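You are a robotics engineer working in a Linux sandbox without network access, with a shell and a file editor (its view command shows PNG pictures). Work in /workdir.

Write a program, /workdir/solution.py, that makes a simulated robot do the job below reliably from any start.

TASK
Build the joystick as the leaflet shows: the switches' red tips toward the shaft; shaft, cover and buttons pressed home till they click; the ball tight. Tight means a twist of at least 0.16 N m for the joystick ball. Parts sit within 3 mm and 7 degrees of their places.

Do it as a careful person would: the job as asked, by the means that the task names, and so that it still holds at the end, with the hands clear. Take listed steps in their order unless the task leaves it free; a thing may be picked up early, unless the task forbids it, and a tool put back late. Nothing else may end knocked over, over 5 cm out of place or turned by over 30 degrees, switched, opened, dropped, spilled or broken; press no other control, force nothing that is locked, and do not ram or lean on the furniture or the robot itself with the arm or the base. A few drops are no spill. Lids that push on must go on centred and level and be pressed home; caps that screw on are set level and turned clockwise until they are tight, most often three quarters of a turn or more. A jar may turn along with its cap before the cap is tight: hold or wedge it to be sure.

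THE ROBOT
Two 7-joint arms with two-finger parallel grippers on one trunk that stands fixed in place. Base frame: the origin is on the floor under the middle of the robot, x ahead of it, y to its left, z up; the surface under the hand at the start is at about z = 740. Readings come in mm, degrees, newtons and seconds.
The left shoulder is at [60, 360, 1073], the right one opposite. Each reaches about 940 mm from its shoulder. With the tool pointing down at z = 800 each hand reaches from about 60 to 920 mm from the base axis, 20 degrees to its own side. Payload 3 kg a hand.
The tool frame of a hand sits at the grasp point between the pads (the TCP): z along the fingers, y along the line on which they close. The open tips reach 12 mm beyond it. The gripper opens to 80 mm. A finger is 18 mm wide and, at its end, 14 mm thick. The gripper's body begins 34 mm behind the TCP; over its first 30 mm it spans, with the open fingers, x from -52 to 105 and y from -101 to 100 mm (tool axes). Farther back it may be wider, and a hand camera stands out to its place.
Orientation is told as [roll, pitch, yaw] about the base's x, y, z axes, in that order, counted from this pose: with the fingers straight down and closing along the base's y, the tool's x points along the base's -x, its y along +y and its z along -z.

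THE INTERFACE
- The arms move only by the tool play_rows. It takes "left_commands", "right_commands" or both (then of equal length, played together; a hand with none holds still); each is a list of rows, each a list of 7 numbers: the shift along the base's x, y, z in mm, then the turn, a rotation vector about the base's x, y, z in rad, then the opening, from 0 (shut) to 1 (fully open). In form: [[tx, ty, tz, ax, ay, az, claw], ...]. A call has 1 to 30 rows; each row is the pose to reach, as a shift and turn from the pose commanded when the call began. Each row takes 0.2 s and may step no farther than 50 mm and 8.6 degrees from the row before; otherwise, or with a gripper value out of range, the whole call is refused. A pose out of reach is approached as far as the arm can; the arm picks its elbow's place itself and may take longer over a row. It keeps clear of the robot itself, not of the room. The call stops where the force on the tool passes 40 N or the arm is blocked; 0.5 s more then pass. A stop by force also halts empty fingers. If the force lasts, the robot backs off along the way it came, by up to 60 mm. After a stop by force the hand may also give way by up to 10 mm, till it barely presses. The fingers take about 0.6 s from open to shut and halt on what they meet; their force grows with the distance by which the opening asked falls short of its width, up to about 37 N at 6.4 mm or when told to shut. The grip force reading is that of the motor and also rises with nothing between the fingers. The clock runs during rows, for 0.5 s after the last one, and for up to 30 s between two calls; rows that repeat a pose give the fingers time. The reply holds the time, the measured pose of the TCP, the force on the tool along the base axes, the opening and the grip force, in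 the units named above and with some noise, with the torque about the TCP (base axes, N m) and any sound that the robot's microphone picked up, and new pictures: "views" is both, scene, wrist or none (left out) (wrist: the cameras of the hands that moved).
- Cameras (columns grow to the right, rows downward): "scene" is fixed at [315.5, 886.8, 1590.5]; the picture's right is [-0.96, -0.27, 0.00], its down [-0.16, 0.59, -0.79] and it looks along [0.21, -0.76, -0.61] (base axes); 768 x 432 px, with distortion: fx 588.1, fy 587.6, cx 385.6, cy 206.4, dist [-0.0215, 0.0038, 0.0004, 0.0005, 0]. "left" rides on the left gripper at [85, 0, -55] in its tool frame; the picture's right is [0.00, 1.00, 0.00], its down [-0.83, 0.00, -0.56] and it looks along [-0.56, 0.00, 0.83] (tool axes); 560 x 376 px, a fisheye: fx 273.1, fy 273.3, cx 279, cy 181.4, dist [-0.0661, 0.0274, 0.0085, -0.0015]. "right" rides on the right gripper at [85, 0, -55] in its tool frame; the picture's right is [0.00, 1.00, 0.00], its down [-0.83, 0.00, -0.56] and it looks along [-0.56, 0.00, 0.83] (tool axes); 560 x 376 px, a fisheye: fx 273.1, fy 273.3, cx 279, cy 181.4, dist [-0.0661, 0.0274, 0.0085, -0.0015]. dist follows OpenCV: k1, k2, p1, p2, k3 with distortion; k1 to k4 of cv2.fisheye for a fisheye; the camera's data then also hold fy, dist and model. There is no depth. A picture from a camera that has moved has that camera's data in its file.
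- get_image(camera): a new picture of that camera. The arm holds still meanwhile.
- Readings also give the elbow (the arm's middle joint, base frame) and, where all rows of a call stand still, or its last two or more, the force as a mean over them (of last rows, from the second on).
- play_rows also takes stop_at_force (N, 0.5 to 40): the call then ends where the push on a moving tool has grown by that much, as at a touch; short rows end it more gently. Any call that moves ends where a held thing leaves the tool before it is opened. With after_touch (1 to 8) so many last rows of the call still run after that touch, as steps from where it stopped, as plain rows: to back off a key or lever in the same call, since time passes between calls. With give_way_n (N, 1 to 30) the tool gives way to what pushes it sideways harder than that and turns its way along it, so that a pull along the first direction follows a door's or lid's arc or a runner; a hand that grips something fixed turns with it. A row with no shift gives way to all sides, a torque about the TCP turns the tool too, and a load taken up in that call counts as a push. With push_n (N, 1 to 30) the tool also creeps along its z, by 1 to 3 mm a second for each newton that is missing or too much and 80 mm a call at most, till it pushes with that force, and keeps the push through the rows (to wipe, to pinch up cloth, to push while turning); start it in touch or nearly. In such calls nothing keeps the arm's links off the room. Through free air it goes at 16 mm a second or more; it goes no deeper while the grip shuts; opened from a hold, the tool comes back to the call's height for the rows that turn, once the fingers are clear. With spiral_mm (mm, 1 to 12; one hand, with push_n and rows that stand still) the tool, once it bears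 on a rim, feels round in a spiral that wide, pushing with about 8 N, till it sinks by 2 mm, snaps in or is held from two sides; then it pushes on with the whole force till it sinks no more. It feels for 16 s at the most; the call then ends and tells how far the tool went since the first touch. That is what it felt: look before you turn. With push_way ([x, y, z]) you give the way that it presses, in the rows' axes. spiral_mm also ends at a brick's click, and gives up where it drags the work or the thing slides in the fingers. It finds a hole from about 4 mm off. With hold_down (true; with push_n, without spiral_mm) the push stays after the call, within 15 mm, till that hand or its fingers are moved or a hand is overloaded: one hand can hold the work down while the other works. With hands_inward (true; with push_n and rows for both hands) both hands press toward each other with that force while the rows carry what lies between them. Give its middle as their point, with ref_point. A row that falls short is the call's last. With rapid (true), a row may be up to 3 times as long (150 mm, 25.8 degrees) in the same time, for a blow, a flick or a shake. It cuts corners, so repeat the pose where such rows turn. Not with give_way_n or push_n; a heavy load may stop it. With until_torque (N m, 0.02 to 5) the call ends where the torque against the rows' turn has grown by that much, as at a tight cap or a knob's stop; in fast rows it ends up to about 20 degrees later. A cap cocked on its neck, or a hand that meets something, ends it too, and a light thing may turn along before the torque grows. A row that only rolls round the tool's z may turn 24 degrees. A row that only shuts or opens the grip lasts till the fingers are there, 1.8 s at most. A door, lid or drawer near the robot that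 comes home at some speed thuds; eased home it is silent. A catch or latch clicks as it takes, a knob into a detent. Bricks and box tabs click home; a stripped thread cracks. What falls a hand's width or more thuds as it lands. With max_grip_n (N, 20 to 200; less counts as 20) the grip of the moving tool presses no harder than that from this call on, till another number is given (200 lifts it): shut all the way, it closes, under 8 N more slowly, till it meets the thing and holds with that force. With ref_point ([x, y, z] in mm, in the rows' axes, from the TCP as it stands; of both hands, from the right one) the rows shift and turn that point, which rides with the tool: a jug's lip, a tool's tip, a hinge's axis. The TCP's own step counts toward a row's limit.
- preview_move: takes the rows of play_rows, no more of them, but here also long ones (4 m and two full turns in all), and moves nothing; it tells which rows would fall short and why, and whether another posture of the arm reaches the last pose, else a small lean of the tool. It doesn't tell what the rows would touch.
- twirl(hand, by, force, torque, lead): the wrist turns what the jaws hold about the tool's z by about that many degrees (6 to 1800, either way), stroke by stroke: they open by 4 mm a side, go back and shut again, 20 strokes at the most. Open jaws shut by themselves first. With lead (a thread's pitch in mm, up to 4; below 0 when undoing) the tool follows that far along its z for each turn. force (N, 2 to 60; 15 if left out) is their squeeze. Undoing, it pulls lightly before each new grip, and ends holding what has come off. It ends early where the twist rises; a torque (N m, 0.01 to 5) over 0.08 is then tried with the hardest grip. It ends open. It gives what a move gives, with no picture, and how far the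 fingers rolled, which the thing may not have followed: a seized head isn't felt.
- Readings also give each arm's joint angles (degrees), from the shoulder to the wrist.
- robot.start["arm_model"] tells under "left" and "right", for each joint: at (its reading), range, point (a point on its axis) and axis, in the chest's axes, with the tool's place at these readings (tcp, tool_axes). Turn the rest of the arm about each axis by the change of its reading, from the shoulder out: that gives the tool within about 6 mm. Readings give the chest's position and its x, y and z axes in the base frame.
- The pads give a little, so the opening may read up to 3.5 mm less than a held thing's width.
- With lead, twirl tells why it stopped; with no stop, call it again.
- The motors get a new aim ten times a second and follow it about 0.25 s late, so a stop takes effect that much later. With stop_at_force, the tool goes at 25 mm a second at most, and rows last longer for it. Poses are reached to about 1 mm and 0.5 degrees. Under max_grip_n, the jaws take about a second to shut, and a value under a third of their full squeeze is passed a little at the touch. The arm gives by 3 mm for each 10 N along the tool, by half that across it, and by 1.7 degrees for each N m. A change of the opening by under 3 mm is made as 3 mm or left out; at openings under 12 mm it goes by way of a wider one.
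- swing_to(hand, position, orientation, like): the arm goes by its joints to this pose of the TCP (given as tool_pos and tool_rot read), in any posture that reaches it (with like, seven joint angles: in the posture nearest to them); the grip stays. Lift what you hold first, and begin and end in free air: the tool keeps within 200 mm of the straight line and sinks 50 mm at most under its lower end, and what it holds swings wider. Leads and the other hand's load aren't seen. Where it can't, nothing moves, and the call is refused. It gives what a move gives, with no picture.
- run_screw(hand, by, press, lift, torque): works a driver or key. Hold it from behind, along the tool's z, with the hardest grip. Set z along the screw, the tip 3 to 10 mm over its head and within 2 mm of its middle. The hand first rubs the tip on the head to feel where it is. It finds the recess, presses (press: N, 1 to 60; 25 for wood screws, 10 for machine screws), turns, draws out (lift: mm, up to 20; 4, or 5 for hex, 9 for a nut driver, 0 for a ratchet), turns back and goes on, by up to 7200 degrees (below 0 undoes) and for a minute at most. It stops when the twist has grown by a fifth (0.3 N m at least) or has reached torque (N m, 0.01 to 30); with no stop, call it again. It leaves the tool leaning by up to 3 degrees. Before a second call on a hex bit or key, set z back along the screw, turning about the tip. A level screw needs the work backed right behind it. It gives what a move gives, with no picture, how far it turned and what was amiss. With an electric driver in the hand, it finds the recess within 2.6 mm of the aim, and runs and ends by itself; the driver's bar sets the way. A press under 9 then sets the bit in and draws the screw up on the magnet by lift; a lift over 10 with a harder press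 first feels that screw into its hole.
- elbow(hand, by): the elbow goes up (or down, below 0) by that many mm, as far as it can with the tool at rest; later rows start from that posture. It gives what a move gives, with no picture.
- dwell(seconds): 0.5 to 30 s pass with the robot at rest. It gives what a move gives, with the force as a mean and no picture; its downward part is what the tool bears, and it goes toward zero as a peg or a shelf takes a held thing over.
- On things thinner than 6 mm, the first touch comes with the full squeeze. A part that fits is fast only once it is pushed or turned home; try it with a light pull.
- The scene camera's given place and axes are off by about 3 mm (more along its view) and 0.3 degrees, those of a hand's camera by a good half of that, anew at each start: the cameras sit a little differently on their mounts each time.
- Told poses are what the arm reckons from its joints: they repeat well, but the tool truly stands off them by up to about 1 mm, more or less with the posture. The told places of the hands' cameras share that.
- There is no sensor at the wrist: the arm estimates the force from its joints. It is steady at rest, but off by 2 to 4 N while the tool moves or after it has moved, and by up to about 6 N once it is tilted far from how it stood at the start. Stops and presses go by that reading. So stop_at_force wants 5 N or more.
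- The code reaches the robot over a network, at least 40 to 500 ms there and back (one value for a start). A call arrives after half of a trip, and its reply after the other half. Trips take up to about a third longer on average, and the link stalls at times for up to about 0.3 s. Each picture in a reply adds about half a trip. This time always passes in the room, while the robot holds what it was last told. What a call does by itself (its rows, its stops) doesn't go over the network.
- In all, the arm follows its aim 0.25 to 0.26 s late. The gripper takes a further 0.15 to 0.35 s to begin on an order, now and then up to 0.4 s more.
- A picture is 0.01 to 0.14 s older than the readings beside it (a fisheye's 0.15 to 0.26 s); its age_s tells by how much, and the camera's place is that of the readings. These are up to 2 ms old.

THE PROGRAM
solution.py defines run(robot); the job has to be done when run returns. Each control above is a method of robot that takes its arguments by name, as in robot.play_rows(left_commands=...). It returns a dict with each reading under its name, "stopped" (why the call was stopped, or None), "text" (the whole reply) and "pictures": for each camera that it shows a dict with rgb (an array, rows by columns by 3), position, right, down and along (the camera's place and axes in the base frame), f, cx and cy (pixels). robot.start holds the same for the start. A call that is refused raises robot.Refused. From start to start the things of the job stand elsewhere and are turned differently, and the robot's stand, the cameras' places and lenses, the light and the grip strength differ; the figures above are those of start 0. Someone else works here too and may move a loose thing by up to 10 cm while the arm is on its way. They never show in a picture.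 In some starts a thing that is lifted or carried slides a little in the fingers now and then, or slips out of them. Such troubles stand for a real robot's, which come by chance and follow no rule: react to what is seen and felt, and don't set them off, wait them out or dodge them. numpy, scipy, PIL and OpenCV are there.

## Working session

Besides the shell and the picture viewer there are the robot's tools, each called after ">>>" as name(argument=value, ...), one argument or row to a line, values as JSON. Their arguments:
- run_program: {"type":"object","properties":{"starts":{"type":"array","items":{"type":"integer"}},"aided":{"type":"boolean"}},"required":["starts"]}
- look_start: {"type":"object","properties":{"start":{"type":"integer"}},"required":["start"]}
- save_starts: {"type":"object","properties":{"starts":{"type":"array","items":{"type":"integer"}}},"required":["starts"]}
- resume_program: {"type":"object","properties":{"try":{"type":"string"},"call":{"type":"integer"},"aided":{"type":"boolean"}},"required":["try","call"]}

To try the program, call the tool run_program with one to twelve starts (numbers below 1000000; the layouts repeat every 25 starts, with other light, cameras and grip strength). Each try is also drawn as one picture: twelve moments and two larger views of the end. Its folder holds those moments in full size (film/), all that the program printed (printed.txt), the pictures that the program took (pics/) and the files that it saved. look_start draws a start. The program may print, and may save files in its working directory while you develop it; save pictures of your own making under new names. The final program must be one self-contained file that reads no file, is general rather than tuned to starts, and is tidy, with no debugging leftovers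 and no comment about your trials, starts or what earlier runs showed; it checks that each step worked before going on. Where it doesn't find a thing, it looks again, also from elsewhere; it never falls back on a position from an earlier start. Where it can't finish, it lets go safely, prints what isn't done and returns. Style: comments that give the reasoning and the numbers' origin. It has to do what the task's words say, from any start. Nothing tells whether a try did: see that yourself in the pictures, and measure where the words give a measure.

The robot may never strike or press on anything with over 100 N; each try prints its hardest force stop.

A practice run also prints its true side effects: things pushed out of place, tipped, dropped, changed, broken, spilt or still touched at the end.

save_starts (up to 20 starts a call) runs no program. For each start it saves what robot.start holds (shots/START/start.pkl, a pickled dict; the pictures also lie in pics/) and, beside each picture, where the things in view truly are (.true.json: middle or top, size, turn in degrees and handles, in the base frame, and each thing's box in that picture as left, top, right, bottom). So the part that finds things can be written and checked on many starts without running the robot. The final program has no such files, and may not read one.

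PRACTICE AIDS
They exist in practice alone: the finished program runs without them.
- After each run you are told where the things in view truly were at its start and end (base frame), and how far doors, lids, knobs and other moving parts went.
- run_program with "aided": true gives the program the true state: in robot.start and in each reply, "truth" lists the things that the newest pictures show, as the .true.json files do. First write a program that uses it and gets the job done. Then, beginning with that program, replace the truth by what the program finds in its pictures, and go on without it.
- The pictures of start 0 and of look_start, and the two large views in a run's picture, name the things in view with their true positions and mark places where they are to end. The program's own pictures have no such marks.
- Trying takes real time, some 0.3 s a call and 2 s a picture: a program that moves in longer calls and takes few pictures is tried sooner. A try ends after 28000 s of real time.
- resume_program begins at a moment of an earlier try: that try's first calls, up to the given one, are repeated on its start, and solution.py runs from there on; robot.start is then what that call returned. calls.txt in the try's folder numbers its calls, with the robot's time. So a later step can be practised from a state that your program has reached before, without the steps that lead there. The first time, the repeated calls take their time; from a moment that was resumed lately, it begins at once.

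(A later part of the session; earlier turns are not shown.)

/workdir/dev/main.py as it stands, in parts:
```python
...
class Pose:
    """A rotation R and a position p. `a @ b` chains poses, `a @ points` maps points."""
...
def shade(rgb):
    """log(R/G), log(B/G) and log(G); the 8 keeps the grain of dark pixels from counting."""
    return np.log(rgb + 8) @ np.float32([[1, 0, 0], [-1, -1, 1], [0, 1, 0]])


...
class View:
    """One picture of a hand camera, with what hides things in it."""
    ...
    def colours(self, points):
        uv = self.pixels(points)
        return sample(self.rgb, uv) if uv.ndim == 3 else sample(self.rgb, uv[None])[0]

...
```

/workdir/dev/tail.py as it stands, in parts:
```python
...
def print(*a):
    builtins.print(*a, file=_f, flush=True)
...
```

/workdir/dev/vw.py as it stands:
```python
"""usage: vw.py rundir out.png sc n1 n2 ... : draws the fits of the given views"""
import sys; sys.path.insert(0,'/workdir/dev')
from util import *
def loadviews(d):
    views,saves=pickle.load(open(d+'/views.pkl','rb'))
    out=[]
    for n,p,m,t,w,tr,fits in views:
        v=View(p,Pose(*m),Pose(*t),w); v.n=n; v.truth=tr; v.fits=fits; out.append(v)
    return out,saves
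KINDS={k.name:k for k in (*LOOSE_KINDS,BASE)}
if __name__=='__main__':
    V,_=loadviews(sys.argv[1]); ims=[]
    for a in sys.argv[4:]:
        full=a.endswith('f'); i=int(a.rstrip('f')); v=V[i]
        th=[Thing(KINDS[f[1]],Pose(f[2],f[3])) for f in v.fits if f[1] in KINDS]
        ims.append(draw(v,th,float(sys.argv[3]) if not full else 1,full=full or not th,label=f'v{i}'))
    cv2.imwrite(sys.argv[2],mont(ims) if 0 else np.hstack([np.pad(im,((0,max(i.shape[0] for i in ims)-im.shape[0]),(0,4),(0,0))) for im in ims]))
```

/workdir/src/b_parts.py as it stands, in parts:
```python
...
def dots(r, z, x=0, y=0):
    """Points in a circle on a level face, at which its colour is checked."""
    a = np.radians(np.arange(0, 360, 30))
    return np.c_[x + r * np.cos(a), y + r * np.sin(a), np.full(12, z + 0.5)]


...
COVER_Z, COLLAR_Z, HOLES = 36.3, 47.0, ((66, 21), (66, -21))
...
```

```bash
cd /workdir; cat > dev/c9.py <<'E'
from vw import *
import glob
for d in sorted(glob.glob('runs/032_*'))+sorted(glob.glob('runs/026_*'))[:6]:
    views,S=pickle.load(open(d+'/views.pkl','rb')); out=[]
    for n,p,m,t,w,tr,fits in views:
        for f in fits:
            if f[0]=='again' and f[1]=='cover' and f[4]>0.6 and len(out)<1:
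                v=View(p,Pose(*m),Pose(*t),w); P=Pose(f[2],f[3])
                col=P@dots(15,46.5); top=P@dots(32,COVER_Z)
                a=np.median(shade(v.colours(col))-v.mat,0); b=np.median(shade(v.colours(top))-v.mat,0)
                out.append(f'{a.round(2)} {b.round(2)}')
    print(d[5:],*out)
E
python3 dev/c9.py
```

```text
032_start0 [ 0.36  0.06 -0.11] [0.26 0.05 0.48]
032_start13 [ 0.35  0.11 -0.12] [0.27 0.06 0.57]
032_start23 [ 0.38  0.05 -0.14] [0.29 0.03 0.5 ]
032_start32 [ 0.39  0.04 -0.06] [0.27 0.06 0.51]
032_start35 [ 0.36  0.1  -0.49] [0.3  0.04 0.21]
032_start39 [ 0.47 -0.11 -0.78] [0.32 0.01 0.32]
032_start40 [ 0.33  0.12 -0.21] [0.29 0.04 0.49]
032_start42 [ 0.43 -0.01 -0.53] [0.29 0.06 0.22]
032_start45 [ 0.42  0.02 -0.15] [0.3  0.02 0.55]
032_start47 [ 0.46 -0.03 -0.49] [0.3  0.02 0.45]
032_start53 [ 0.4   0.01 -0.29] [0.31 0.05 0.53]
032_start9
026_start0
026_start10 [ 0.36  0.12 -0.7 ] [0.28 0.07 0.1 ]
026_start13
026_start14 [ 0.47 -0.05 -0.77] [0.31 0.02 0.31]
026_start15 [ 0.34  0.11 -0.22] [0.29 0.04 0.47]
026_start20
```

```bash
cd /workdir; ls; ls src dev; cat dev/build.sh; cat dev/g5.py; cat src/d_strays.py
```

```text
dev
gal
lay.py
m.png
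m2.png
pics
runs
shots
solution.py
src
src_023
src_027
src_032
start0
dev:
bench.pkl
build.sh
c9.py
cal0.pkl
cam.py
col.py
drops.py
exp.py
f1.py
g1.py
g2.py
g3.py
g4.py
g5.py
g6.py
gallery.py
k2.py
kin.py
lib0.py
lib1.py
main.py
meas.py
meas2.py
meas3.py
mont.py
mover.py
rebench.py
show.py
slides.py
stats.py
sub.py
summ.py
surv.pkl
t1.py
t10.py
t11.py
t2.py
t3.py
t4.py
t5.py
t6.py
t7.py
t8.py
t9.py
tail.py
tail_survey.py
util.py
vw.py

src:
a_geometry.py
b_parts.py
c_vision.py
d_finding.py
d_strays.py
e_arm.py
f_bench.py
g_planning.py
h_job.py
#!/bin/bash
cd /workdir; cat src/[a-y]_*.py > dev/main.py; cat dev/main.py dev/tail.py > solution.py
import sys,time; sys.path.insert(0,'/workdir/dev')
from g1 import *
from g2 import prep
ims=[]
for i in (map(int,sys.argv[2:]) if len(sys.argv)>2 else range(NG)):
    s,b,kind,c=prep(i); t0=time.time()
    P=stray_places([mk(r) for r in s['survey']],b,kind,s['at'],300,4)
    d=np.linalg.norm(P-c,axis=1); rank=int(np.argmax(d<40))
    close=[mk(r) for r in s['close']]
    Q=stray_places(close,b,kind,P[rank],20,1.5)
    others=[t for t in b.things if t.kind is not BASE and apart(t.middle,Q[0])<120]
    t=recognise(close,kind,Q[0],others)
    print(i,s['kind'],'rank',rank,'truth tilt',s['truth'][1],'yaw',s['truth'][2],'| tilt %.0f yaw %.0f'%(t.pose.tilt,t.pose.yaw),(t.middle-c).round(1),'s %.2f'%t.score,'%.0fs'%(time.time()-t0),flush=True)
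    im=draw(close[0],[Thing(STRAYS[kind].model,t.pose)],3,10); f=170/max(im.shape[:2]); im=cv2.resize(im,None,fx=f,fy=f,interpolation=cv2.INTER_AREA); im=np.pad(im,((0,172-im.shape[0]),(0,172-im.shape[1]),(0,0))); cv2.putText(im,str(i),(2,12),0,.45,(255,255,255)); ims.append(im)
while len(ims)%8: ims.append(ims[0]*0)
cv2.imwrite(sys.argv[1],np.vstack([np.hstack(ims[i:i+8]) for i in range(0,len(ims),8)]))


# -------------------------------------------------------------------- finding a dropped part

def corners(half_x, half_y, z0, z1, tone=ANY, y=0):
    """The four upright edges of a box."""
    return np.vstack([line((s * half_x, y + t * half_y, z0), (s * half_x, y + t * half_y, z1),
                           s * X, t * Y, tone, True, 0.8) for s in (-1, 1) for t in (-1, 1)])


def all_round(kind, edges=(), flanks=(), marks=()):
    return replace(kind, edges=[kind.edges, *edges], flanks=[*kind.flanks, *flanks],
                   marks=[*kind.marks, *marks])


# How a kind of part is found after a fall: its colours, its model with the edges that don't show
# while it stands, and the turns about its x and y with which it comes to rest on a level face.
Stray = namedtuple('Stray', 'colours model rests')
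STRAYS = {
    SWITCH: Stray(('grey', 'black', 'red'),
                  all_round(SWITCH, [frame(14, 7.9, 0, ANY, True, face=-1), corners(14, 7.9, 0, 10.3),
                                     frame(4, 1.7, 3, RED, y=9.6, face=-1, trim=0.8)],
                            marks=[('sooty', dots(5, -1)), ('red', dots(0.4, 2.3, y=9.8))]),
                  ((0, 0), (180, 0), (90, 0), (-90, 0), (0, 90), (0, -90))),
    SHAFT: Stray(('grey', 'cream'),
                 all_round(SHAFT, [rim(14, 0, ANY, True, face=-1), rim(3, 58)], [(4.5, 5, 17, ANY)]),
                 ((0, 0), (0, 90), (0, 102), (0, 110), (0, 118))),
    BUSH: Stray(('red',), BUSH, ((0, 0), (0, 90))),
    COVER: Stray(('brown',), COVER, tuple(product((0, -18, 18), repeat=2))),
    BUTTON: Stray(('yellow',),
                  all_round(BUTTON, [rim(14.6, 18.5, YELLOW, True, face=-1), rim(11.4, 27, YELLOW)]),
                  ((0, 0), (0, 81), (0, 180))),
    WASHER: Stray(('black',), WASHER, ((0, 0),)),
    SLEEVE: Stray(('blue',), SLEEVE, ((0, 0), (0, 90))),
    BALL: Stray(('blue',), BALL, ((0, 0),)),
}
RINGS = (BUSH, WASHER, SLEEVE)  # the same either way up
# The black rim of the base.
BASE_RIM = [solid for s in (-1, 1) for solid in (box(76, 4, 0, 16, SOCKET_OFFSET, s * 49.5),
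                                                 box(4, 53, 0, 16, SOCKET_OFFSET + s * 72.5))]


def stray_places(views, bench, kind, middle, span, cell):
    """Places in space at which the views agree on a patch of the part's colours that no known
    thing accounts for. The clearest and nearest to `middle` come first."""
    radius = kind.spot[1]
    grid = np.stack(np.meshgrid(*[np.arange(c - span, c + span, cell) for c in middle[:2]],
                                bench.table + np.arange(2, 90, cell), indexing='ij'), -1)
    # The part may lie on the base or on the fitted cover, so their flat tops are not blanked.
    known = [thing.pose @ solid.skin(8) for thing in bench.things
             for solid in thing.kind.solids[thing.seated and thing.kind in (BASE, COVER):]]
    if bench.anchor is bench.base:
        known += [bench.base.pose @ solid.skin(8) for solid in BASE_RIM]
    votes = voters = 0
    for view in views:
        mask = np.uint8(view.has_colour(view.rgb, *STRAYS[kind].colours))
        for points in known + [view.tool @ solid.skin(8) for solid in view.hand[:6]]:
            hull = cv2.convexHull(np.int32(view.pixels(points).round()))
            cv2.polylines(cv2.fillConvexPoly(mask, hull, 0), [hull], True, 0, 3)
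        px_per_mm = view.focal[0] / np.linalg.norm(view.pose.p - (*middle[:2], bench.table))
        rows, columns = np.indices(mask.shape)
        lens = np.float32(np.hypot(columns - view.centre[0], rows - view.centre[1]) < LENS_CIRCLE)
        mask = cv2.morphologyEx(mask, cv2.MORPH_OPEN, disc(round(2 * px_per_mm)))  # no print or lines
        share = cv2.GaussianBlur(mask * lens, (0, 0), 0.7 * radius * px_per_mm)
        uv = np.float32(view.pixels(grid).reshape(len(grid), -1, 2))
        votes = votes + cv2.remap(share, uv, None, cv2.INTER_LINEAR)
        voters = voters + cv2.remap(lens, uv, None, cv2.INTER_LINEAR)
    merit = (votes / (voters + 0.5)).reshape(grid.shape[:3])
    size = int(2 * radius / cell) | 1
    peaks = (merit > 0.1) & (merit == ndimage.maximum_filter(merit, (size, size, 2 * grid.shape[2])))
    peaks &= (bench.clutter[bench.cells(grid)] < 40) & (grid[..., 1] > bench.wall)  # nor the leaflet
    distance = np.linalg.norm(grid[peaks][:, :2] - middle[:2], axis=1)
    return grid[peaks][np.argsort(distance / 200 - merit[peaks])]


def best_shift(views, kind, pose, shifts):
    """How well the part's edges show at the best of these shifts, and that pose."""
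    merit, pivot = 0, pose @ kind.spot[0]
    for view in views:
        _, uv, normal, tones = view.outline(kind, pose)
        uv = uv + (view.pixels(pivot + shifts) - view.pixels(pivot))[:, None]
        inside, outside = (sample(view.rgb, uv + side * 3 * normal) for side in (-1, 1))
        contrast = edge_strength(inside - outside, tones) / (inside[..., 1] + outside[..., 1] + 60)
        merit = merit + np.clip(contrast * 8, -0.5, 1).mean(1)
    return merit.max(), pose + shifts[merit.argmax()]


def recognise(views, kind, place, others):
    """The part as it lies about this place, whichever way up, from close views."""
    _, model, rests = STRAYS[kind]
    spot = np.array(kind.spot[0]) if kind in (SHAFT, COVER) else kind.middle
    cube = np.array(list(product((-1, 0, 1), repeat=3)))
    wide = np.array(list(product(range(-6, 7, 2), range(-6, 7, 2), range(-9, 4, 3))))
    step = {SHAFT: 4, COVER: 8}.get(kind, 15)
    turns = [turn(Z, yaw) @ turn(X, x) @ turn(Y, y) for x, y in rests
             for yaw in np.arange(0, 360 if kind.symmetry or y % 180 else 1, step)]
    tried = sorted((best_shift(views, model, Pose(R, place - R @ spot), wide) for R in turns),
                   key=lambda option: -option[0])
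    found = []
    for merit, pose in tried[:12]:
        # It may lean on something: a climb over small turns finds out.
        for size in (step * 0.8, step * 0.8, step * 0.4) if kind is not BALL else ():
            merit, pose = max([(merit, pose)] + [
                best_shift(views, model, pose.stepped(np.r_[0, 0, 0, np.radians(size) * axis], pose @ spot), 1.5 * cube)
                for axis in np.vstack([np.eye(3), -np.eye(3)])], key=lambda option: option[0])
        twist = (15, 15, 15 * bool(kind.symmetry)) if kind is not BALL else (0, 0, 0)
        thing = fit(views, model, pose, (6, 6, 6), twist, (6, 4, 3, 2, 1.5), others, pose.R)
        # A switch's outline is nearly the same whichever way round it is; its colours decide.
        for axis in (None, X, Y, Z) if kind is SWITCH else (None,):
            if axis is not None:
                pose = thing.pose.stepped(np.r_[0, 0, 0, thing.pose.R @ axis * np.pi], thing.pose @ (0, 0, 5.15))
            seen = thing if axis is None else fit(views, model, pose, (2, 2, 2), (5, 5, 5), (2, 1.5), others)
            found.append(Thing(kind, seen.pose, seen.score * (colour_match(views, seen, others) if kind is SWITCH else 1)))
    return max(found, key=lambda thing: thing.score)


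def ball_axis(views, middle, otherwise=Z):
    """The ball's axis, from its dark hole toward its middle, if the hole shows."""
    n = np.arange(4000)  # directions 3 degrees apart, on a golden spiral
    z, a = 1 - (2 * n + 1) / len(n), n * np.pi * (3 - np.sqrt(5))
    out = np.c_[np.sqrt(1 - z ** 2) * np.cos(a), np.sqrt(1 - z ** 2) * np.sin(a), z]
    u = unit(np.cross(out, (0.6, 0.8, 0.01)))
    a = np.radians(np.arange(0, 360, 30))[:, None]
    circle = u[:, None] * np.cos(a) + np.cross(out, u)[:, None] * np.sin(a)
    mouth = middle + BALL.sphere[1] * out
    darkness = np.zeros(len(n))
    for view in views:
        inner, outer = (view.colours(mouth[:, None] + r * circle) for r in (2, 5.5))
        contrast = (np.percentile(np.log(outer[..., 2] + 8), 25, axis=1)
                    - np.log(inner[..., 2] + 8).mean(1))
        seen = ((np.sum(out * unit(view.pose.p - mouth), 1) > 0.3) & view.shows(mouth)
                & (view.has_colour(outer, 'blue').mean(1) > 0.7))
        darkness = np.maximum(darkness, contrast * seen)
    trace('note', 'hole %.2f' % darkness.max())
    if darkness.max() < 0.3:
        return otherwise
    near = (out @ out[darkness.argmax()] > 0.95) & (darkness > 0.5 * darkness.max())
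    return -unit(darkness[near] @ out[near])


def ball_pose(middle, axis):
    R = turn(unit(np.cross(Z, axis) + 1e-9), np.degrees(np.arccos(axis[2])))
    return Pose(R, middle - axis * BALL.sphere[1])
```

```bash
cd /workdir; cat src/a_geometry.py src/b_parts.py
```

```text
"""Builds the joystick kit in the order of its leaflet.

The right hand does the assembly; the left one only fetches what the right cannot reach.
Every part is found in the hand cameras by fitting its edges, is measured again once it is
in the fingers, and is checked in its seat. Lengths are in mm, angles in degrees.
"""
from collections import namedtuple
from dataclasses import dataclass, field, replace
from functools import lru_cache
from itertools import islice, product

import cv2
import numpy as np
from scipy import ndimage
from scipy.spatial.transform import Rotation

# ------------------------------------------------------------------------------ geometry

X, Y, Z = np.eye(3)


def unit(v):
    return v / (np.linalg.norm(v, axis=-1, keepdims=True) + 1e-12)


def wrap(angle, period=360):
    return (angle + period / 2) % period - period / 2


def turn(axis, angle):
    return Rotation.from_rotvec(np.radians(angle) * np.asarray(axis, float)).as_matrix()


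def bearing(v):
    return np.degrees(np.arctan2(v[1], v[0]))


def apart(a, b):
    """Distance of two points, seen from above."""
    return np.hypot(a[0] - b[0], a[1] - b[1])


class Pose:
    """A rotation R and a position p. `a @ b` chains poses, `a @ points` maps points."""

    def __init__(self, R=np.eye(3), p=(0, 0, 0)):
        self.R, self.p = R, np.array(p, float)

    def __matmul__(self, other):
        if isinstance(other, Pose):
            return Pose(self.R @ other.R, self.R @ other.p + self.p)
        return np.asarray(other, float) @ self.R.T + self.p

    def __add__(self, shift):
        return Pose(self.R, self.p + shift)

    @property
    def inverse(self):
        return Pose(self.R.T, -self.p @ self.R)

    @property
    def yaw(self):
        return bearing(self.R[:, 0])

    @property
    def tilt(self):
        return np.degrees(np.arccos(np.clip(self.R[2, 2], -1, 1)))

    def stepped(self, step, about):
        """This pose shifted by step[:3] and turned by the rotation vector step[3:]."""
        Q = Rotation.from_rotvec(step[3:]).as_matrix()
        return Pose(Q @ self.R, Q @ (self.p - about) + about + step[:3])

    def step_to(self, other):
        return np.r_[other.p - self.p, Rotation.from_matrix(other.R @ self.R.T).as_rotvec()]


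def upright(x=0, y=0, z=0, yaw=0):
    return Pose(turn(Z, yaw), (x, y, z))


@dataclass
class Solid:
    """A box or a cylinder along z: half its size in x and y, and its span in z."""
    half: tuple
    span: tuple
    at: tuple = (0, 0)
    round: bool = False

    def hides(self, start, eye, grow=0.0):
        """Which of the lines of sight from `start` to `eye` pass through the solid."""
        o = start - (*self.at, sum(self.span) / 2)
        d = unit(eye - start) + 1e-9
        half = np.array([*self.half, (self.span[1] - self.span[0]) / 2]) + grow
        near, far = -o / d - half / abs(d), -o / d + half / abs(d)
        if self.round:
            a = d[:, 0] ** 2 + d[:, 1] ** 2
            middle = -(o[:, 0] * d[:, 0] + o[:, 1] * d[:, 1]) / a
            chord = middle ** 2 - (o[:, 0] ** 2 + o[:, 1] ** 2 - half[0] ** 2) / a
            chord = np.sign(chord) * np.sqrt(abs(chord))
            near[:, 0], far[:, 0] = middle - chord, middle + chord
        return far.min(1) > np.maximum(near.max(1), 0) + 0.5

    def holds(self, points):
        """Which of the points lie in the solid's box."""
        return (np.all(abs(points[:, :2] - self.at) < self.half, 1)
                & (points[:, 2] > self.span[0]) & (points[:, 2] < self.span[1]))

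    def skin(self, pitch):
        """Points on the surface, about `pitch` apart."""
        def spread(lo, hi):
            return np.linspace(lo, hi, int(np.ceil((hi - lo) / pitch)) + 1)
        x, y, z = np.meshgrid(spread(-self.half[0], self.half[0]),
                              spread(-self.half[1], self.half[1]), spread(*self.span))
        outer = np.ones(x.shape, bool)
        outer[1:-1, 1:-1, 1:-1] = False
        x, y, z = x[outer], y[outer], z[outer]
        if self.round:
            squeeze = np.maximum(abs(x), abs(y)) / (np.hypot(x, y) + 1e-9)
            x, y = x * squeeze, y * squeeze
        return np.c_[x + self.at[0], y + self.at[1], z]


def box(half_x, half_y, z0, z1, x=0, y=0):
    return Solid((half_x, half_y), (z0, z1), (x, y))


def drum(r, z0, z1, x=0, y=0):
    return Solid((r, r), (z0, z1), (x, y), True)


def hand_solids(opening):
    """The gripper in its tool frame, from the data sheet and from the other hand's camera:
    finger tips, finger links, body, the drive behind it, the camera and the wrist."""
    fingers = [box(half_x, depth / 2, z0, z1, y=side * (opening + depth) / 2)
               for side in (-1, 1)
               for half_x, depth, z0, z1 in ((9.5, 14, -6, 12), (11, 21, -16, -6),
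                                             (11, 27, -35, -16))]
    return fingers + [box(23, 103, -60, -34), box(32, 103, -130, -60),
                      box(14, 20, -82, -44, x=-41), box(22, 16, -85, -42, x=92),
                      drum(50, -260, -130)]


# --------------------------------------------------------------------------- the kit's parts
# Sizes were measured on the kit with the hand cameras. A part's frame has its origin in the
# middle of its underside, and z up as it sits in the finished joystick.

# Colour mixes (R, G, B) that are high on a part and low on the mat and on the wooden top.
ANY = (0, 0, 0)  # no colour of its own: any change counts as an edge
WHITE, GREEN, DARK = (1, 0, 0), (0, 1, 0), (-0.6, -0.6, 0)
RED, YELLOW, BLUE = (0.8, -1, 0), (0.4, 0.4, -1.2), (-0.5, -0.7, 0.7)

# Ranges of log(R/G), log(B/G) and log(G), each less that of the mat in the same picture, so that
# neither the light nor a camera's colour cast counts.
COLOURS = {
    'mat': ((-0.13, 0.13), (-0.12, 0.13), (-9, 9)),
    'wood': ((0.13, 0.6), (-0.3, -0.03), (-9, 9)),
    'board': ((-9, -0.22), (-9, 0), (-9, 9)),
    'grey': ((0.12, 0.4), (0.04, 0.3), (-1.3, 9)),
    'steel': ((0.12, 0.4), (0.04, 0.3), (-0.42, 9)),
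    'cream': ((0.03, 0.4), (-0.05, 0.3), (-0.6, 9)),
    'black': ((0.1, 0.55), (-0.1, 0.35), (-9, -0.1)),
    'brown': ((0.15, 0.7), (-0.1, 0.35), (-9, 0.25)),
    'sooty': ((0, 0.7), (-0.2, 0.5), (-9, -0.42)),
    'red': ((0.48, 9), (-0.5, 0.4), (-9, 9)),
    'yellow': ((0, 0.7), (-9, -0.24), (-9, 9)),
    'blue': ((-9, 0.3), (0.33, 9), (-9, 9)),
}


def edge_rows(points, along, face_a, face_b, tone, crease):
    """Edge samples: place, direction, the normals of the two faces that meet there, the colour
    inside the outline, and whether the edge also shows where both faces are in view."""
    columns = (points, along, face_a, face_b, tone, [crease])
    return np.hstack([np.broadcast_to(c, (len(points), np.shape(c)[-1])) for c in columns])


def line(a, b, face_a, face_b, tone=ANY, crease=False, trim=1.5):
    a, b = np.array(a, float), np.array(b, float)
    length = np.linalg.norm(b - a)
    t = np.linspace(trim, length - trim, int(np.clip(length / 2, 3, 16)))
    return edge_rows(a + t[:, None] * unit(b - a), unit(b - a), face_a, face_b, tone, crease)


def frame(half_x, half_y, z, tone=ANY, crease=False, x=0, y=0, face=1, trim=1.5, wall=1):
    """The four edges of a box's top (face 1) or bottom (-1), or of a square hole (wall -1)."""
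    middle = np.array([x, y, z])
    return np.vstack([line(middle + s * out * a - along * b, middle + s * out * a + along * b,
                           wall * s * out, face * Z, tone, crease, trim)
                      for out, along, a, b in ((X, Y, half_x, half_y), (Y, X, half_y, half_x))
                      for s in (-1, 1)])


def rim(r, z, tone=ANY, crease=False, x=0, y=0, face=1, wall=1):
    """The edge of a cylinder's top (face 1) or bottom (-1), or of a bore (wall -1)."""
    a = np.linspace(0, 2 * np.pi, int(np.clip(3 * r, 16, 48)), endpoint=False)
    out = np.c_[np.cos(a), np.sin(a), 0 * a]
    return edge_rows(out * r + (x, y, z), np.cross(Z, out), wall * out, face * Z, tone, crease)


def dots(r, z, x=0, y=0):
    """Points in a circle on a level face, at which its colour is checked."""
    a = np.radians(np.arange(0, 360, 30))
    return np.c_[x + r * np.cos(a), y + r * np.sin(a), np.full(12, z + 0.5)]


def ring_edges(r, bore, height, tone):
    return [edges for z, face in ((height, 1), (0, -1))
            for edges in (rim(r, z, tone, face=face), rim(bore, z, ANY, True, face=face, wall=-1))]


@dataclass(eq=False)
class Kind:
    """What a part looks like and how much room it takes."""
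    name: str
    solids: list
    edges: list
    # The patch of one colour by which the part is noticed: its place and radius, the mix of
    # logarithms of R, G and B in which it stands out, and half of how much it usually does.
    spot: tuple
    marks: list  # (colour, points on the part that have it)
    flanks: list = field(default_factory=list)  # (radius, z0, z1, tone) of its round sides
    sphere: tuple = None  # (radius, z of the middle, tone)
    symmetry: float = 0  # it looks the same after this turn about z; 0: after any turn
    count: int = 1

    def __post_init__(self):
        self.edges = np.vstack(self.edges) if self.edges else np.zeros((0, 16))
        self.skin = np.vstack([solid.skin(3) for solid in self.solids])
        self.middle = (self.skin.min(0) + self.skin.max(0)) / 2
        self.radius = np.linalg.norm(self.skin[:, :2] - self.middle[:2], axis=1).max()

    def outline(self, eye):
        """The edges that show from `eye`, in the part's frame: place, direction, outward
        direction and tone."""
        sight = unit(eye - self.edges[:, :3])
        a, b = self.edges[:, 6:9], self.edges[:, 9:12]
        a_seen, b_seen = (np.sum(n * sight, 1) > 0.05 for n in (a, b))
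        crease = a_seen & b_seen
        rows = np.c_[self.edges[:, :6], a + b, self.edges[:, 12:15] * ~crease[:, None]]
        rows = [rows[(a_seen ^ b_seen) | (crease & (self.edges[:, 15] > 0))]]
        level = np.hypot(eye[0], eye[1])
        for r, z0, z1, tone in self.flanks:
            if level > r + 0.3 * abs(eye[2]):
                for side in (-1, 1):
                    out = turn(Z, bearing(eye) + side * np.degrees(np.arccos(r / level))) @ X
                    rows.append([[*(out * r + Z * z), *Z, *out, *tone]
                                 for z in np.linspace(z0 + 1, z1 - 1, int(min(12, (z1 - z0) / 2)))])
        if self.sphere:
            r, z, tone = self.sphere
            w, sink = unit(eye - Z * z), r / np.linalg.norm(eye - Z * z)
            u = unit(np.cross(w, (0.6, 0.8, 0.01)))
            a = np.linspace(0, 2 * np.pi, 48, endpoint=False)[:, None]
            across = u * np.cos(a) + np.cross(w, u) * np.sin(a)
            out = across * np.sqrt(1 - sink ** 2) + w * sink
            rows.append(np.c_[out * r + Z * z, np.cross(w, across), out, np.tile(tone, (48, 1))])
            rows = np.vstack(rows)
        else:
            rows = np.vstack(rows)
            start = rows[:, :3] + 0.3 * rows[:, 6:9] * (1, 1, 0) + 0.3 * unit(eye - rows[:, :3])
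            rows = rows[~np.any([s.hides(start, eye, -0.3) for s in self.solids], 0)]
        return rows[:, :3], rows[:, 3:6], rows[:, 6:9], rows[:, 9:12]


# The base's frame is under its socket, with x toward the buttons' end.
BOARD_Z, BRACKET_Z, SOCKET_Z, SOCKET_OFFSET = 15.0, 18.6, 20.8, 24.5
POCKET_R = 27.15  # from the socket to the middle of a switch's pocket


def bracket_edges():
    """The side walls of the four pockets: white on the green board."""
    rows = []
    for quarter in range(4):
        for side in (-1, 1):
            Q = turn(Z, 90 * quarter) @ np.diag([1, side, 1])
            for z, face in ((BRACKET_Z, Z), (BOARD_Z, -Z)):
                for a, b, out in (((18.9, 14.25), (35.4, 14.25), -Y), ((19.5, 16.6), (37.7, 16.6), Y),
                                  ((37.7, 10.5), (37.7, 16.6), X)):
                    rows.append(line(Q @ (*a, z), Q @ (*b, z), Q @ out, face, WHITE, trim=1))
    return rows


BASE = Kind('base', [box(76, 53, 0, BOARD_Z, x=SOCKET_OFFSET), drum(10.8, BOARD_Z, SOCKET_Z)],
            [*bracket_edges(), rim(10.8, SOCKET_Z, WHITE), rim(10.8, BOARD_Z, WHITE, face=-1),
             frame(5.2, 5.2, SOCKET_Z, WHITE, wall=-1, trim=1),
             frame(69.4, 45.3, BOARD_Z, GREEN, True, x=SOCKET_OFFSET, trim=6)],
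            spot=((54, 0, BOARD_Z), 44, (-1, 1, 0), 0.3), marks=[('board', dots(20, BOARD_Z, 65))],
            symmetry=360)
# The red tip is on the switch's +y side.
SWITCH = Kind('switch', [box(14, 7.9, 0, 10.3), box(4, 1.7, 3, 8, y=9.6)],
              [frame(14, 7.9, 10.3, ANY, True), frame(4, 1.7, 8, RED, y=9.6, trim=0.8)],
              spot=((0, 0, 10.3), 9, (0, -1, 1), 0.07),
              marks=[('steel', dots(5, 10.3)), ('red', dots(0.4, 7.7, y=9.8))], symmetry=360, count=4)
# From below: square foot, flange, rod, thread. The flange's underside is the origin.
SHAFT = Kind('shaft', [box(5, 5, -6.5, 0), drum(14, 0, 3.3), drum(4.5, 3.3, 49), drum(3, 49, 58)],
             [rim(14, 3.3, ANY, True)],
             flanks=[(4.5, 16, 48, ANY), (3, 51, 58, ANY)],
             spot=((0, 0, 3.3), 13, (0, -1, 1), 0.08), marks=[('grey', dots(10, 3.3))])
BUSH = Kind('bush', [drum(10.85, 0, 13.5)], ring_edges(10.85, 4.8, 13.5, RED),
            flanks=[(10.85, 0, 13.5, RED)], spot=((0, 0, 11), 11, (1, -1, 0), 0.3),
            marks=[('red', dots(8, 13.5))])
# The cover's frame is under its collar, with x toward the buttons' holes.
COVER_Z, COLLAR_Z, HOLES = 36.3, 47.0, ((66, 21), (66, -21))
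COVER = Kind('cover', [box(76.2, 53.2, 0, COVER_Z, x=SOCKET_OFFSET), drum(20.8, COVER_Z, COLLAR_Z)],
             [frame(76.2, 53.2, COVER_Z, ANY, True, x=SOCKET_OFFSET, trim=8),
              rim(20.8, COLLAR_Z, DARK), rim(20.8, COVER_Z, DARK, face=-1),
              rim(8.2, COLLAR_Z, ANY, True, wall=-1),
              *[rim(12, COVER_Z, ANY, True, x, y, wall=-1) for x, y in HOLES]],
             spot=((0, 0, 44), 21, (-0.5, -0.5, 0), 0.3),
             marks=[('cream', dots(36, COVER_Z)), ('cream', dots(20, COVER_Z, 66, 21))], symmetry=360)
BUTTON = Kind('button', [drum(11.6, 0, 18.5), drum(14.6, 18.5, 24), drum(11.4, 24, 27.5)],
              [rim(14.6, 24, YELLOW, True), rim(11.6, 0, YELLOW, face=-1)],
              flanks=[(11.6, 0, 16, YELLOW), (14.6, 18.5, 24, YELLOW)],
              spot=((0, 0, 22), 15, (0, 1, -1), 0.2), marks=[('yellow', dots(8, 27.5))], count=2)
WASHER = Kind('washer', [drum(18.95, 0, 3)], ring_edges(18.95, 5.05, 3, DARK),
              spot=((0, 0, 3), 19, (-0.5, -0.5, 0), 0.3), marks=[('black', dots(13, 3))])
SLEEVE = Kind('sleeve', [drum(7.9, 0, 12.3)], ring_edges(7.9, 5.1, 12.3, BLUE),
              flanks=[(7.9, 0, 12.3, BLUE)], spot=((0, 0, 10), 8, (-1, 0, 1), 0.25),
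              marks=[('blue', dots(6.5, 12.3))])
BALL = Kind('ball', [drum(17.3, 10, 21), drum(15, 4, 27), drum(9, 0, 32.7)], [],
            sphere=(17.2, 15.5, BLUE),
            spot=((0, 0, 15.5), 18, (-1, 0, 1), 0.4), marks=[('blue', dots(9, 33))])
# The wooden block holds the shaft in a pedestal at its origin and the washer on a ridge.
BLOCK_Z, RIDGE_X = 11.0, 63.0
BLOCK = Kind('block', [box(22, 22, 0, BLOCK_Z), box(32, 21, 0, 3, x=53),
                       box(9, 20, 3, BLOCK_Z, x=RIDGE_X)],
             [frame(22, 22, BLOCK_Z, ANY, True, trim=5),
              *[line((25, 21 * s, 3), (84, 21 * s, 3), s * Y, Z, ANY, True) for s in (-1, 1)],
              line((84, -21, 3), (84, 21, 3), X, Z, ANY, True)],
             spot=((RIDGE_X, 0, BLOCK_Z + 3), 19, (-0.5, -0.5, 0), 0.3),
             marks=[('wood', dots(18.5, BLOCK_Z)), ('black', dots(13, BLOCK_Z + 3, RIDGE_X))],
             symmetry=360)


@dataclass(eq=False)
class Thing:
    kind: Kind
    pose: Pose
    score: float = 1.0  # the share of its edges that the pictures bear out
    seated: bool = False

    @property
    def middle(self):
        return self.pose @ self.kind.middle

    @property
    def fallen(self):
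        """Up to 35 degrees of tilt, a part can be taken as if it stood. A ball's tilt is no
        matter to the fingers, so the hand may as well stay upright."""
        return self.pose.tilt > {BALL: 3, COVER: 180}.get(self.kind, 35)

    @property
    def top(self):
        return (self.pose @ self.kind.skin)[:, 2].max()
```

```bash
cd /workdir; cat src/c_vision.py src/d_finding.py
```

```text
# -------------------------------------------------------------------------------- seeing

LENS_CIRCLE = 270  # px from the picture's middle; the fisheye's corners are black
EDGE_CONTRAST = 0.018  # least change per px, as a share of the brightness, that is an edge

# Edges as found in a view: their places, by how many px each moves per mm, how many px off and
# how clearly it was found, and the share of them that is in view.
Edges = namedtuple('Edges', 'points gain miss clear share')


def shade(rgb):
    """log(R/G), log(B/G) and log(G); the 8 keeps the grain of dark pixels from counting."""
    return np.log(rgb + 8) @ np.float32([[1, 0, 0], [-1, -1, 1], [0, 1, 0]])


def sample(image, uv, how=cv2.INTER_LINEAR):
    return cv2.remap(image, uv.astype(np.float32), None, how, borderMode=cv2.BORDER_REPLICATE)


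class View:
    """One picture of a hand camera, with what hides things in it."""

    def __init__(self, picture, mount, tool, opening, held=None):
        self.rgb = picture['rgb'].astype(np.float32)
        # Blur mixes light, not grey values: undoing much of the gamma keeps edges in their place.
        self.light = 128 * (self.rgb / 128) ** 1.5
        u, _, vt = np.linalg.svd(np.array([picture[k] for k in ('right', 'down', 'along')]).T)
        self.told = Pose(u @ vt, picture['position'])
        self.pose = self.told @ mount
        self.focal = np.array([picture['f'], picture['fy']])
        self.centre = np.array([picture['cx'], picture['cy']])
        self.dist = picture['dist']
        self.tool = tool
        self.hand = hand_solids(opening)[:7]
        self.held = [Thing(held.kind, tool @ held.pose)] if held else []
        # The mat is the one large thing of a dull green: green exceeds red by a tenth or so.
        shades = shade(self.rgb[::4, ::4].reshape(-1, 3))
        mat = shades[(shades[:, 0] > -0.35) & (shades[:, 0] < -0.02) & (shades[:, 1] < -0.1)]
        self.mat = np.median(mat, 0) if len(mat) > 200 else np.array([-0.14, -0.28, 4.8])

    def stretch(self, angle):
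        return 1 + angle ** 2 * np.polyval(self.dist[::-1], angle ** 2)

    def pixels(self, points):
        q = (points - self.pose.p) @ self.pose.R
        r = np.hypot(q[..., 0], q[..., 1]) + 1e-9
        angle = np.minimum(np.arctan2(r, q[..., 2]), 1.4)
        return q[..., :2] * (angle * self.stretch(angle) / r)[..., None] * self.focal + self.centre

    def colours(self, points):
        uv = self.pixels(points)
        return sample(self.rgb, uv) if uv.ndim == 3 else sample(self.rgb, uv[None])[0]

    def has_colour(self, rgb, *names):
        shades = shade(rgb) - self.mat
        return np.any([np.all((shades > low) & (shades < high), axis=-1)
                       for low, high in (np.array(COLOURS[name]).T for name in names)], 0)

    def shows(self, points, others=()):
        """Which points are in the picture, and behind neither the hand nor one of `others`."""
        uv = self.pixels(points)
        seen = ((np.linalg.norm(uv - self.centre, axis=1) < LENS_CIRCLE)
                & np.all((uv > 4) & (uv < np.array(self.rgb.shape[1::-1]) - 5), axis=1))
        for pose, solids, grow in [(self.tool, self.hand, 1.5),
                                   *[(t.pose, t.kind.solids, 0.4) for t in (*others, *self.held)]]:
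            start, eye = pose.inverse @ points[seen], pose.inverse @ self.pose.p
            seen[seen] = ~np.any([s.hides(start, eye, grow) for s in solids], 0)
        return seen

    def outline(self, kind, pose):
        """A part's edges: their places, pixels, outward normals in the picture, and tones."""
        points, along, out, tones = kind.outline(pose.inverse @ self.pose.p)
        points = pose @ points
        uv = self.pixels(points)
        normal = unit(self.pixels(points + 0.1 * along @ pose.R.T) - uv)[:, ::-1] * (1, -1)
        outward = self.pixels(points + 0.1 * out @ pose.R.T) - uv
        return points, uv, normal * np.sign(np.sum(normal * outward, 1))[:, None], tones

    def measure(self, kind, pose, reach, others=()):
        """Looks for each of a part's edges within `reach` px of where the pose puts it."""
        points, uv, normal, tones = self.outline(kind, pose)
        seen = self.shows(points, others)
        if not seen.any():
            return Edges(np.zeros((0, 3)), np.zeros((0, 3)), np.zeros(0), np.zeros(0), 0.0)
        points, uv, normal, tones = points[seen], uv[seen], normal[seen], tones[seen]
        steps = np.arange(-reach - 2, reach + 2.01, 0.25)
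        across = uv[:, None] + steps[:, None] * normal[:, None]
        along = normal[:, None, ::-1] * (1, -1)
        profile = np.mean([sample(self.light, across + k * along, cv2.INTER_CUBIC)
                           for k in (-0.7, 0, 0.7)], 0)
        slope = 4 * ndimage.gaussian_filter1d(profile, 2, axis=1, order=1)
        strength = edge_strength(-slope, tones[:, None]) / (profile.mean((1, 2))[:, None] + 30)
        # Of two edges of like strength, the one nearer to where the model has it wins.
        peak = np.argmax((strength * (1 - 0.3 * abs(steps) / reach))[:, 8:-8], axis=1) + 8
        rows = np.arange(len(peak))
        peak += np.sign(strength[rows, peak + 1] - strength[rows, peak - 1]).astype(int) * (
            strength[rows, peak] < np.maximum(strength[rows, peak - 1], strength[rows, peak + 1]))
        before, top, after = (strength[rows, peak + k] for k in (-1, 0, 1))
        miss = steps[peak] + 0.125 * np.clip(
            (before - after) / np.minimum(before - 2 * top + after, -1e-9), -2, 2)
        clear = (top >= np.maximum(before, after)) * np.clip(top / EDGE_CONTRAST - 1, 0, 1)
        gain = np.stack([np.sum((self.pixels(points + 0.1 * axis) - uv) * normal, 1) * 10
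                         for axis in (X, Y, Z)], axis=1)
        return Edges(points, gain, miss, clear, seen.mean())


def edge_strength(change, tones):
    """How much of a change in colour, outside to inside, speaks for an edge of these tones."""
    return np.where(tones.any(-1), np.einsum('...k,...k', change, tones.astype(np.float32)),
                    np.sqrt(np.einsum('...k,...k', change, change) / 3))


def robust_step(rows, miss, clear, reach, spread, offset):
    """A Gauss-Newton step that discounts stray edges. `spread` is how far each unknown may lie
    from its first guess (0: it is known), and `offset` how far it has gone already."""
    free = spread > 0
    rows, prior = rows[:, free], 1 / spread[free] ** 2
    step = np.zeros(free.sum())
    for _ in range(4):
        # Neighbouring samples of an edge share their errors, so each counts as good to 1 px.
        weight = clear / (1 + ((miss - rows @ step) / (0.3 * reach)) ** 2)
        step = np.linalg.solve(rows.T * weight @ rows + np.diag(prior),
                               rows.T @ (weight * miss) - prior * offset[free])
    full = np.zeros(len(spread))
    full[free] = step
    return full


def fit(views, kind, pose, shift=(8, 8, 0), twist=(0, 0, 10), reaches=(4, 3, 2, 1.5), others=(),
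        axes=np.eye(3)):
    """Moves a part's model onto its edges in the views, by about `shift` along `axes` and
    `twist` about them at the most. Returns the part with its score."""
    spread = np.r_[shift, np.radians(twist)]
    offset = np.zeros(6)
    for reach in reaches:
        found = [view.measure(kind, pose, reach, others) for view in views]
        points, gain, miss, clear = map(np.concatenate, list(zip(*found))[:4])
        if len(points) < 8 or max(edges.share for edges in found) < 0.25:
            return Thing(kind, pose, 0.0)
        middle = pose @ kind.middle
        rows = np.c_[gain @ axes, np.cross(points - middle, gain) @ axes]
        step = robust_step(rows, miss, clear, reach, spread, offset)
        offset += step
        pose = pose.stepped(np.r_[axes @ step[:3], axes @ step[3:]], middle)
    return Thing(kind, pose, np.mean(clear * (abs(miss - rows @ step) < 1)))


def colour_match(views, thing, others=()):
    """1 if the part has its colours at three quarters of its marks or more, else less."""
    match = 1.0
    for name, points in thing.kind.marks:
        points = thing.pose @ points
        hits = np.concatenate([view.has_colour(view.colours(points), name)
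                               [view.shows(points, [thing, *others])] for view in views])
        # A mark that is out of sight counts for a little less than one that is borne out.
        match = min(match, hits.mean() / 0.75 if len(hits) else 0.9)
    return match


def calibrate(views, base):
    """Finds how the camera truly sits on its mount. A fault of the mount turns along with the
    hand and the base does not, so views of the base from several sides tell them apart. That
    leaves out the height, which is why the base's height has to be known."""
    spread = np.r_[5, 5, 0, 0, 0, 0.1, 2, 2, 2, np.radians([0.25] * 3)]
    mount, offset = Pose(), np.zeros(12)
    for reach in (6, 5, 4, 3, 2, 1.5, 1.5):
        rows, misses, clears = [], [], []
        for view in views:
            view.pose = view.told @ mount
            points, gain, miss, clear = view.measure(BASE, base, reach)[:4]
            rows.append(np.c_[gain, np.cross(points - base.p, gain), -gain @ view.pose.R,
                              -np.cross(points - view.pose.p, gain) @ view.pose.R])
            misses.append(miss)
            clears.append(clear)
        step = robust_step(np.vstack(rows), np.concatenate(misses), np.concatenate(clears),
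                           reach, spread, offset)
        offset += step
        base = base.stepped(step[:6], base.p)
        mount = mount @ Pose().stepped(step[6:], np.zeros(3))
    for view in views:
        view.pose = view.told @ mount
    return mount, base


def search(view, kind, pose, pivot, span):
    """The best of a coarse grid of turns about the vertical through `pivot` and of shifts of up
    to `span`: a start from which the fit finds its way."""
    px_per_mm = view.focal[0] / np.linalg.norm(pivot - view.pose.p)
    blur = 2.5  # px to either side of an edge at which its colours are compared
    grid = np.arange(-span, span + 0.1, span / np.ceil(span * px_per_mm / blur))
    shifts = np.array([(x, y, 0) for x in grid for y in grid])
    reach = kind.radius + apart(kind.middle, kind.spot[0])
    turns = np.arange(0, kind.symmetry or 1, min(12, np.degrees(2 * blur / px_per_mm / reach)))
    best = (-np.inf, pose)
    for angle in turns:
        turned = pose.stepped(np.r_[0, 0, 0, Z * np.radians(angle)], pivot)
        points, uv, normal, tones = view.outline(kind, turned)
        uv = uv + (view.pixels(pivot + shifts) - view.pixels(pivot))[:, None]
        inside, outside = (sample(view.rgb, uv + side * blur * normal) for side in (-1, 1))
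        contrast = edge_strength(inside - outside, tones) / (inside[..., 1] + outside[..., 1] + 60)
        merit = np.clip(contrast * 10, -0.5, 1).mean(1)
        if merit.max() > best[0]:
            best = (merit.max(), turned + shifts[merit.argmax()])
    return best[1]


class TopView:
    """A view redrawn as a map of a level plane."""
    CELL = 2.0

    def __init__(self, view, z, xs, ys, others=()):
        self.view = view
        self.points = np.stack([*np.meshgrid(xs, ys, indexing='ij'),
                                np.full((len(xs), len(ys)), z)], axis=-1)
        self.rgb = view.colours(self.points)
        coarse = self.points[::2, ::2]
        seen = view.shows(coarse.reshape(-1, 3), others).reshape(coarse.shape[:2])
        self.seen = np.kron(ndimage.binary_erosion(seen), np.ones((2, 2), bool))[:len(xs), :len(ys)]

    def spots(self, radius, mix, least):
        """Places where a disc stands out from the ring round it, the clearest first."""
        cells = radius / self.CELL
        r = np.hypot(*np.ogrid[-int(1.5 * cells + 1):int(1.5 * cells + 1) + 1,
                               -int(1.5 * cells + 1):int(1.5 * cells + 1) + 1])
        tone, seen = np.log(self.rgb + 8) @ np.float32(mix), self.seen.astype(np.float32)
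        means, known = [], self.seen
        for patch in (r < 0.9 * cells, (r > 1.15 * cells) & (r < 1.5 * cells + 1)):
            patch = np.float32(patch / patch.sum())
            share = cv2.filter2D(seen, -1, patch, borderType=cv2.BORDER_CONSTANT)
            means.append(cv2.filter2D(tone * seen, -1, patch, borderType=cv2.BORDER_CONSTANT)
                         / (share + 1e-6))
            known = known & (share > 0.6)
        merit = (means[0] - means[1]) * known
        peaks = (merit > least) & (merit == ndimage.maximum_filter(merit, int(2 * cells) | 1))
        return self.points[peaks][np.argsort(-merit[peaks])]


# ------------------------------------------------------------------------------- finding

LOOSE_KINDS = (COVER, BLOCK, SHAFT, WASHER, BALL, BUTTON, BUSH, SLEEVE, SWITCH)
SURE = 0.45  # the score from which a part counts as found


def top_view(view, z):
    """A level plane as far as the camera looks down on it at more than about 35 degrees."""
    size = 1.3 * (view.pose.p[2] - z)
    middle = view.pose.p + 0.3 * size * view.pose.R[:, 2]
    return TopView(view, z, *(c + np.arange(-size, size, TopView.CELL) for c in middle[:2]))


def rest_heights(kind, table):
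    """A part stands on the table. The shaft and the washer come on the block, though."""
    return [table - kind.skin[:, 2].min()] + [table + BLOCK_Z] * (kind in (SHAFT, WASHER))


def refit(views, thing, lift=0.0, reaches=(4, 3, 2, 1.5), others=()):
    """Fits a part that rests where it is: it may have shifted and turned. Rounded edges seem
    up to `lift` off their height; the fit allows for that, but the part keeps its height."""
    fallen = thing.fallen and thing.kind is not BALL
    seen = fit(views, STRAYS[thing.kind].model if fallen else thing.kind, thing.pose, (8, 8, lift),
               (0, 0, 10 * bool(thing.kind.symmetry or fallen)), reaches, others)
    R = Rotation.from_matrix(seen.pose.R).as_matrix()
    return Thing(thing.kind, Pose(R, (*seen.pose.p[:2], thing.pose.p[2])), seen.score)


def vouch(views, guess, reaches):
    """Fits a guess, and scores it by its colours as well as by its edges."""
    thing = refit(views, guess, reaches=reaches)
    thing.score *= colour_match(views, thing)
    return thing


def could_be(view, guess, pivot):
    """A quick test that spares the search: each of the part's colours shows near `pivot`."""
    for name, points in guess.kind.marks:
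        size = np.linalg.norm(guess.pose @ points - pivot, axis=1).max() + 4
        x, y = np.meshgrid(*[np.linspace(-size, size, 25)] * 2)
        near = view.colours(pivot + np.stack([x, y, 0 * x], -1))
        if view.has_colour(near, name).sum() < 3:
            return False
    return True


def notice(view, kinds, table):
    """Everything in one view that looks like a part of these kinds."""
    top, found = top_view(view, table + 12), []
    for kind in kinds:
        spot, radius, mix, least = kind.spot
        for place in top.spots(radius, mix, least):
            for z in rest_heights(kind, table):
                ray = place - view.pose.p
                pivot = view.pose.p + ray * (z + spot[2] - view.pose.p[2]) / ray[2]
                guess = Thing(kind, Pose(p=pivot - spot))
                if not could_be(view, guess, pivot):
                    continue
                start = search(view, kind, guess.pose, pivot, 3 + radius / 4)
                # A switch's outline is nearly the same both ways round; its tip's colour decides.
                for angle in (0, np.pi) if kind is SWITCH else (0,):
                    guess.pose = start.stepped(np.r_[0, 0, 0, Z * angle], pivot)
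                    found.append(vouch([view], guess, (3, 2, 1.5)))
    return [thing for thing in found if thing.score > SURE]


def identify(views, kinds, table):
    """The parts that hold up in all the views, the likeliest first. Printed pictures of parts,
    as on the leaflet, don't: they are not at the height of the table, so they seem to wander."""
    things = []
    for guess in sorted((t for v in views for t in notice(v, kinds, table)), key=lambda t: -t.score):
        if not any(t.kind is guess.kind and np.linalg.norm(t.middle - guess.middle) < 4
                   and abs(wrap(t.pose.yaw - guess.pose.yaw)) < 20 for t in things):
            things.append(vouch(views, guess, (3, 2, 2)))
    return sorted((t for t in things if t.score > 0.7 * SURE), key=lambda t: -t.score)


def choose(candidates, present):
    """The likeliest of the candidates: as many of each kind as the kit has, and none where
    something else is. The shaft and the washer stand on the block, so they may overlap it."""
    chosen = list(present)
    for thing in candidates:
        rivals = [other for other in chosen
                  if BLOCK not in (thing.kind, other.kind) or {thing.kind, other.kind}.isdisjoint({SHAFT, WASHER})]
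        if (thing.score > SURE and sum(t.kind is thing.kind for t in chosen) < thing.kind.count
                and not any(overlap(thing, other) for other in rivals)):
            chosen.append(thing)
    return chosen


def overlap(a, b):
    """Whether the middle of one part lies over or under the other."""
    return any(solid.hides(two.pose.inverse @ (one.middle - 200 * Z)[None],
                           two.pose.inverse @ (one.middle + 200 * Z), 2)[0]
               for one, two in ((a, b), (b, a)) for solid in two.kind.solids)
```

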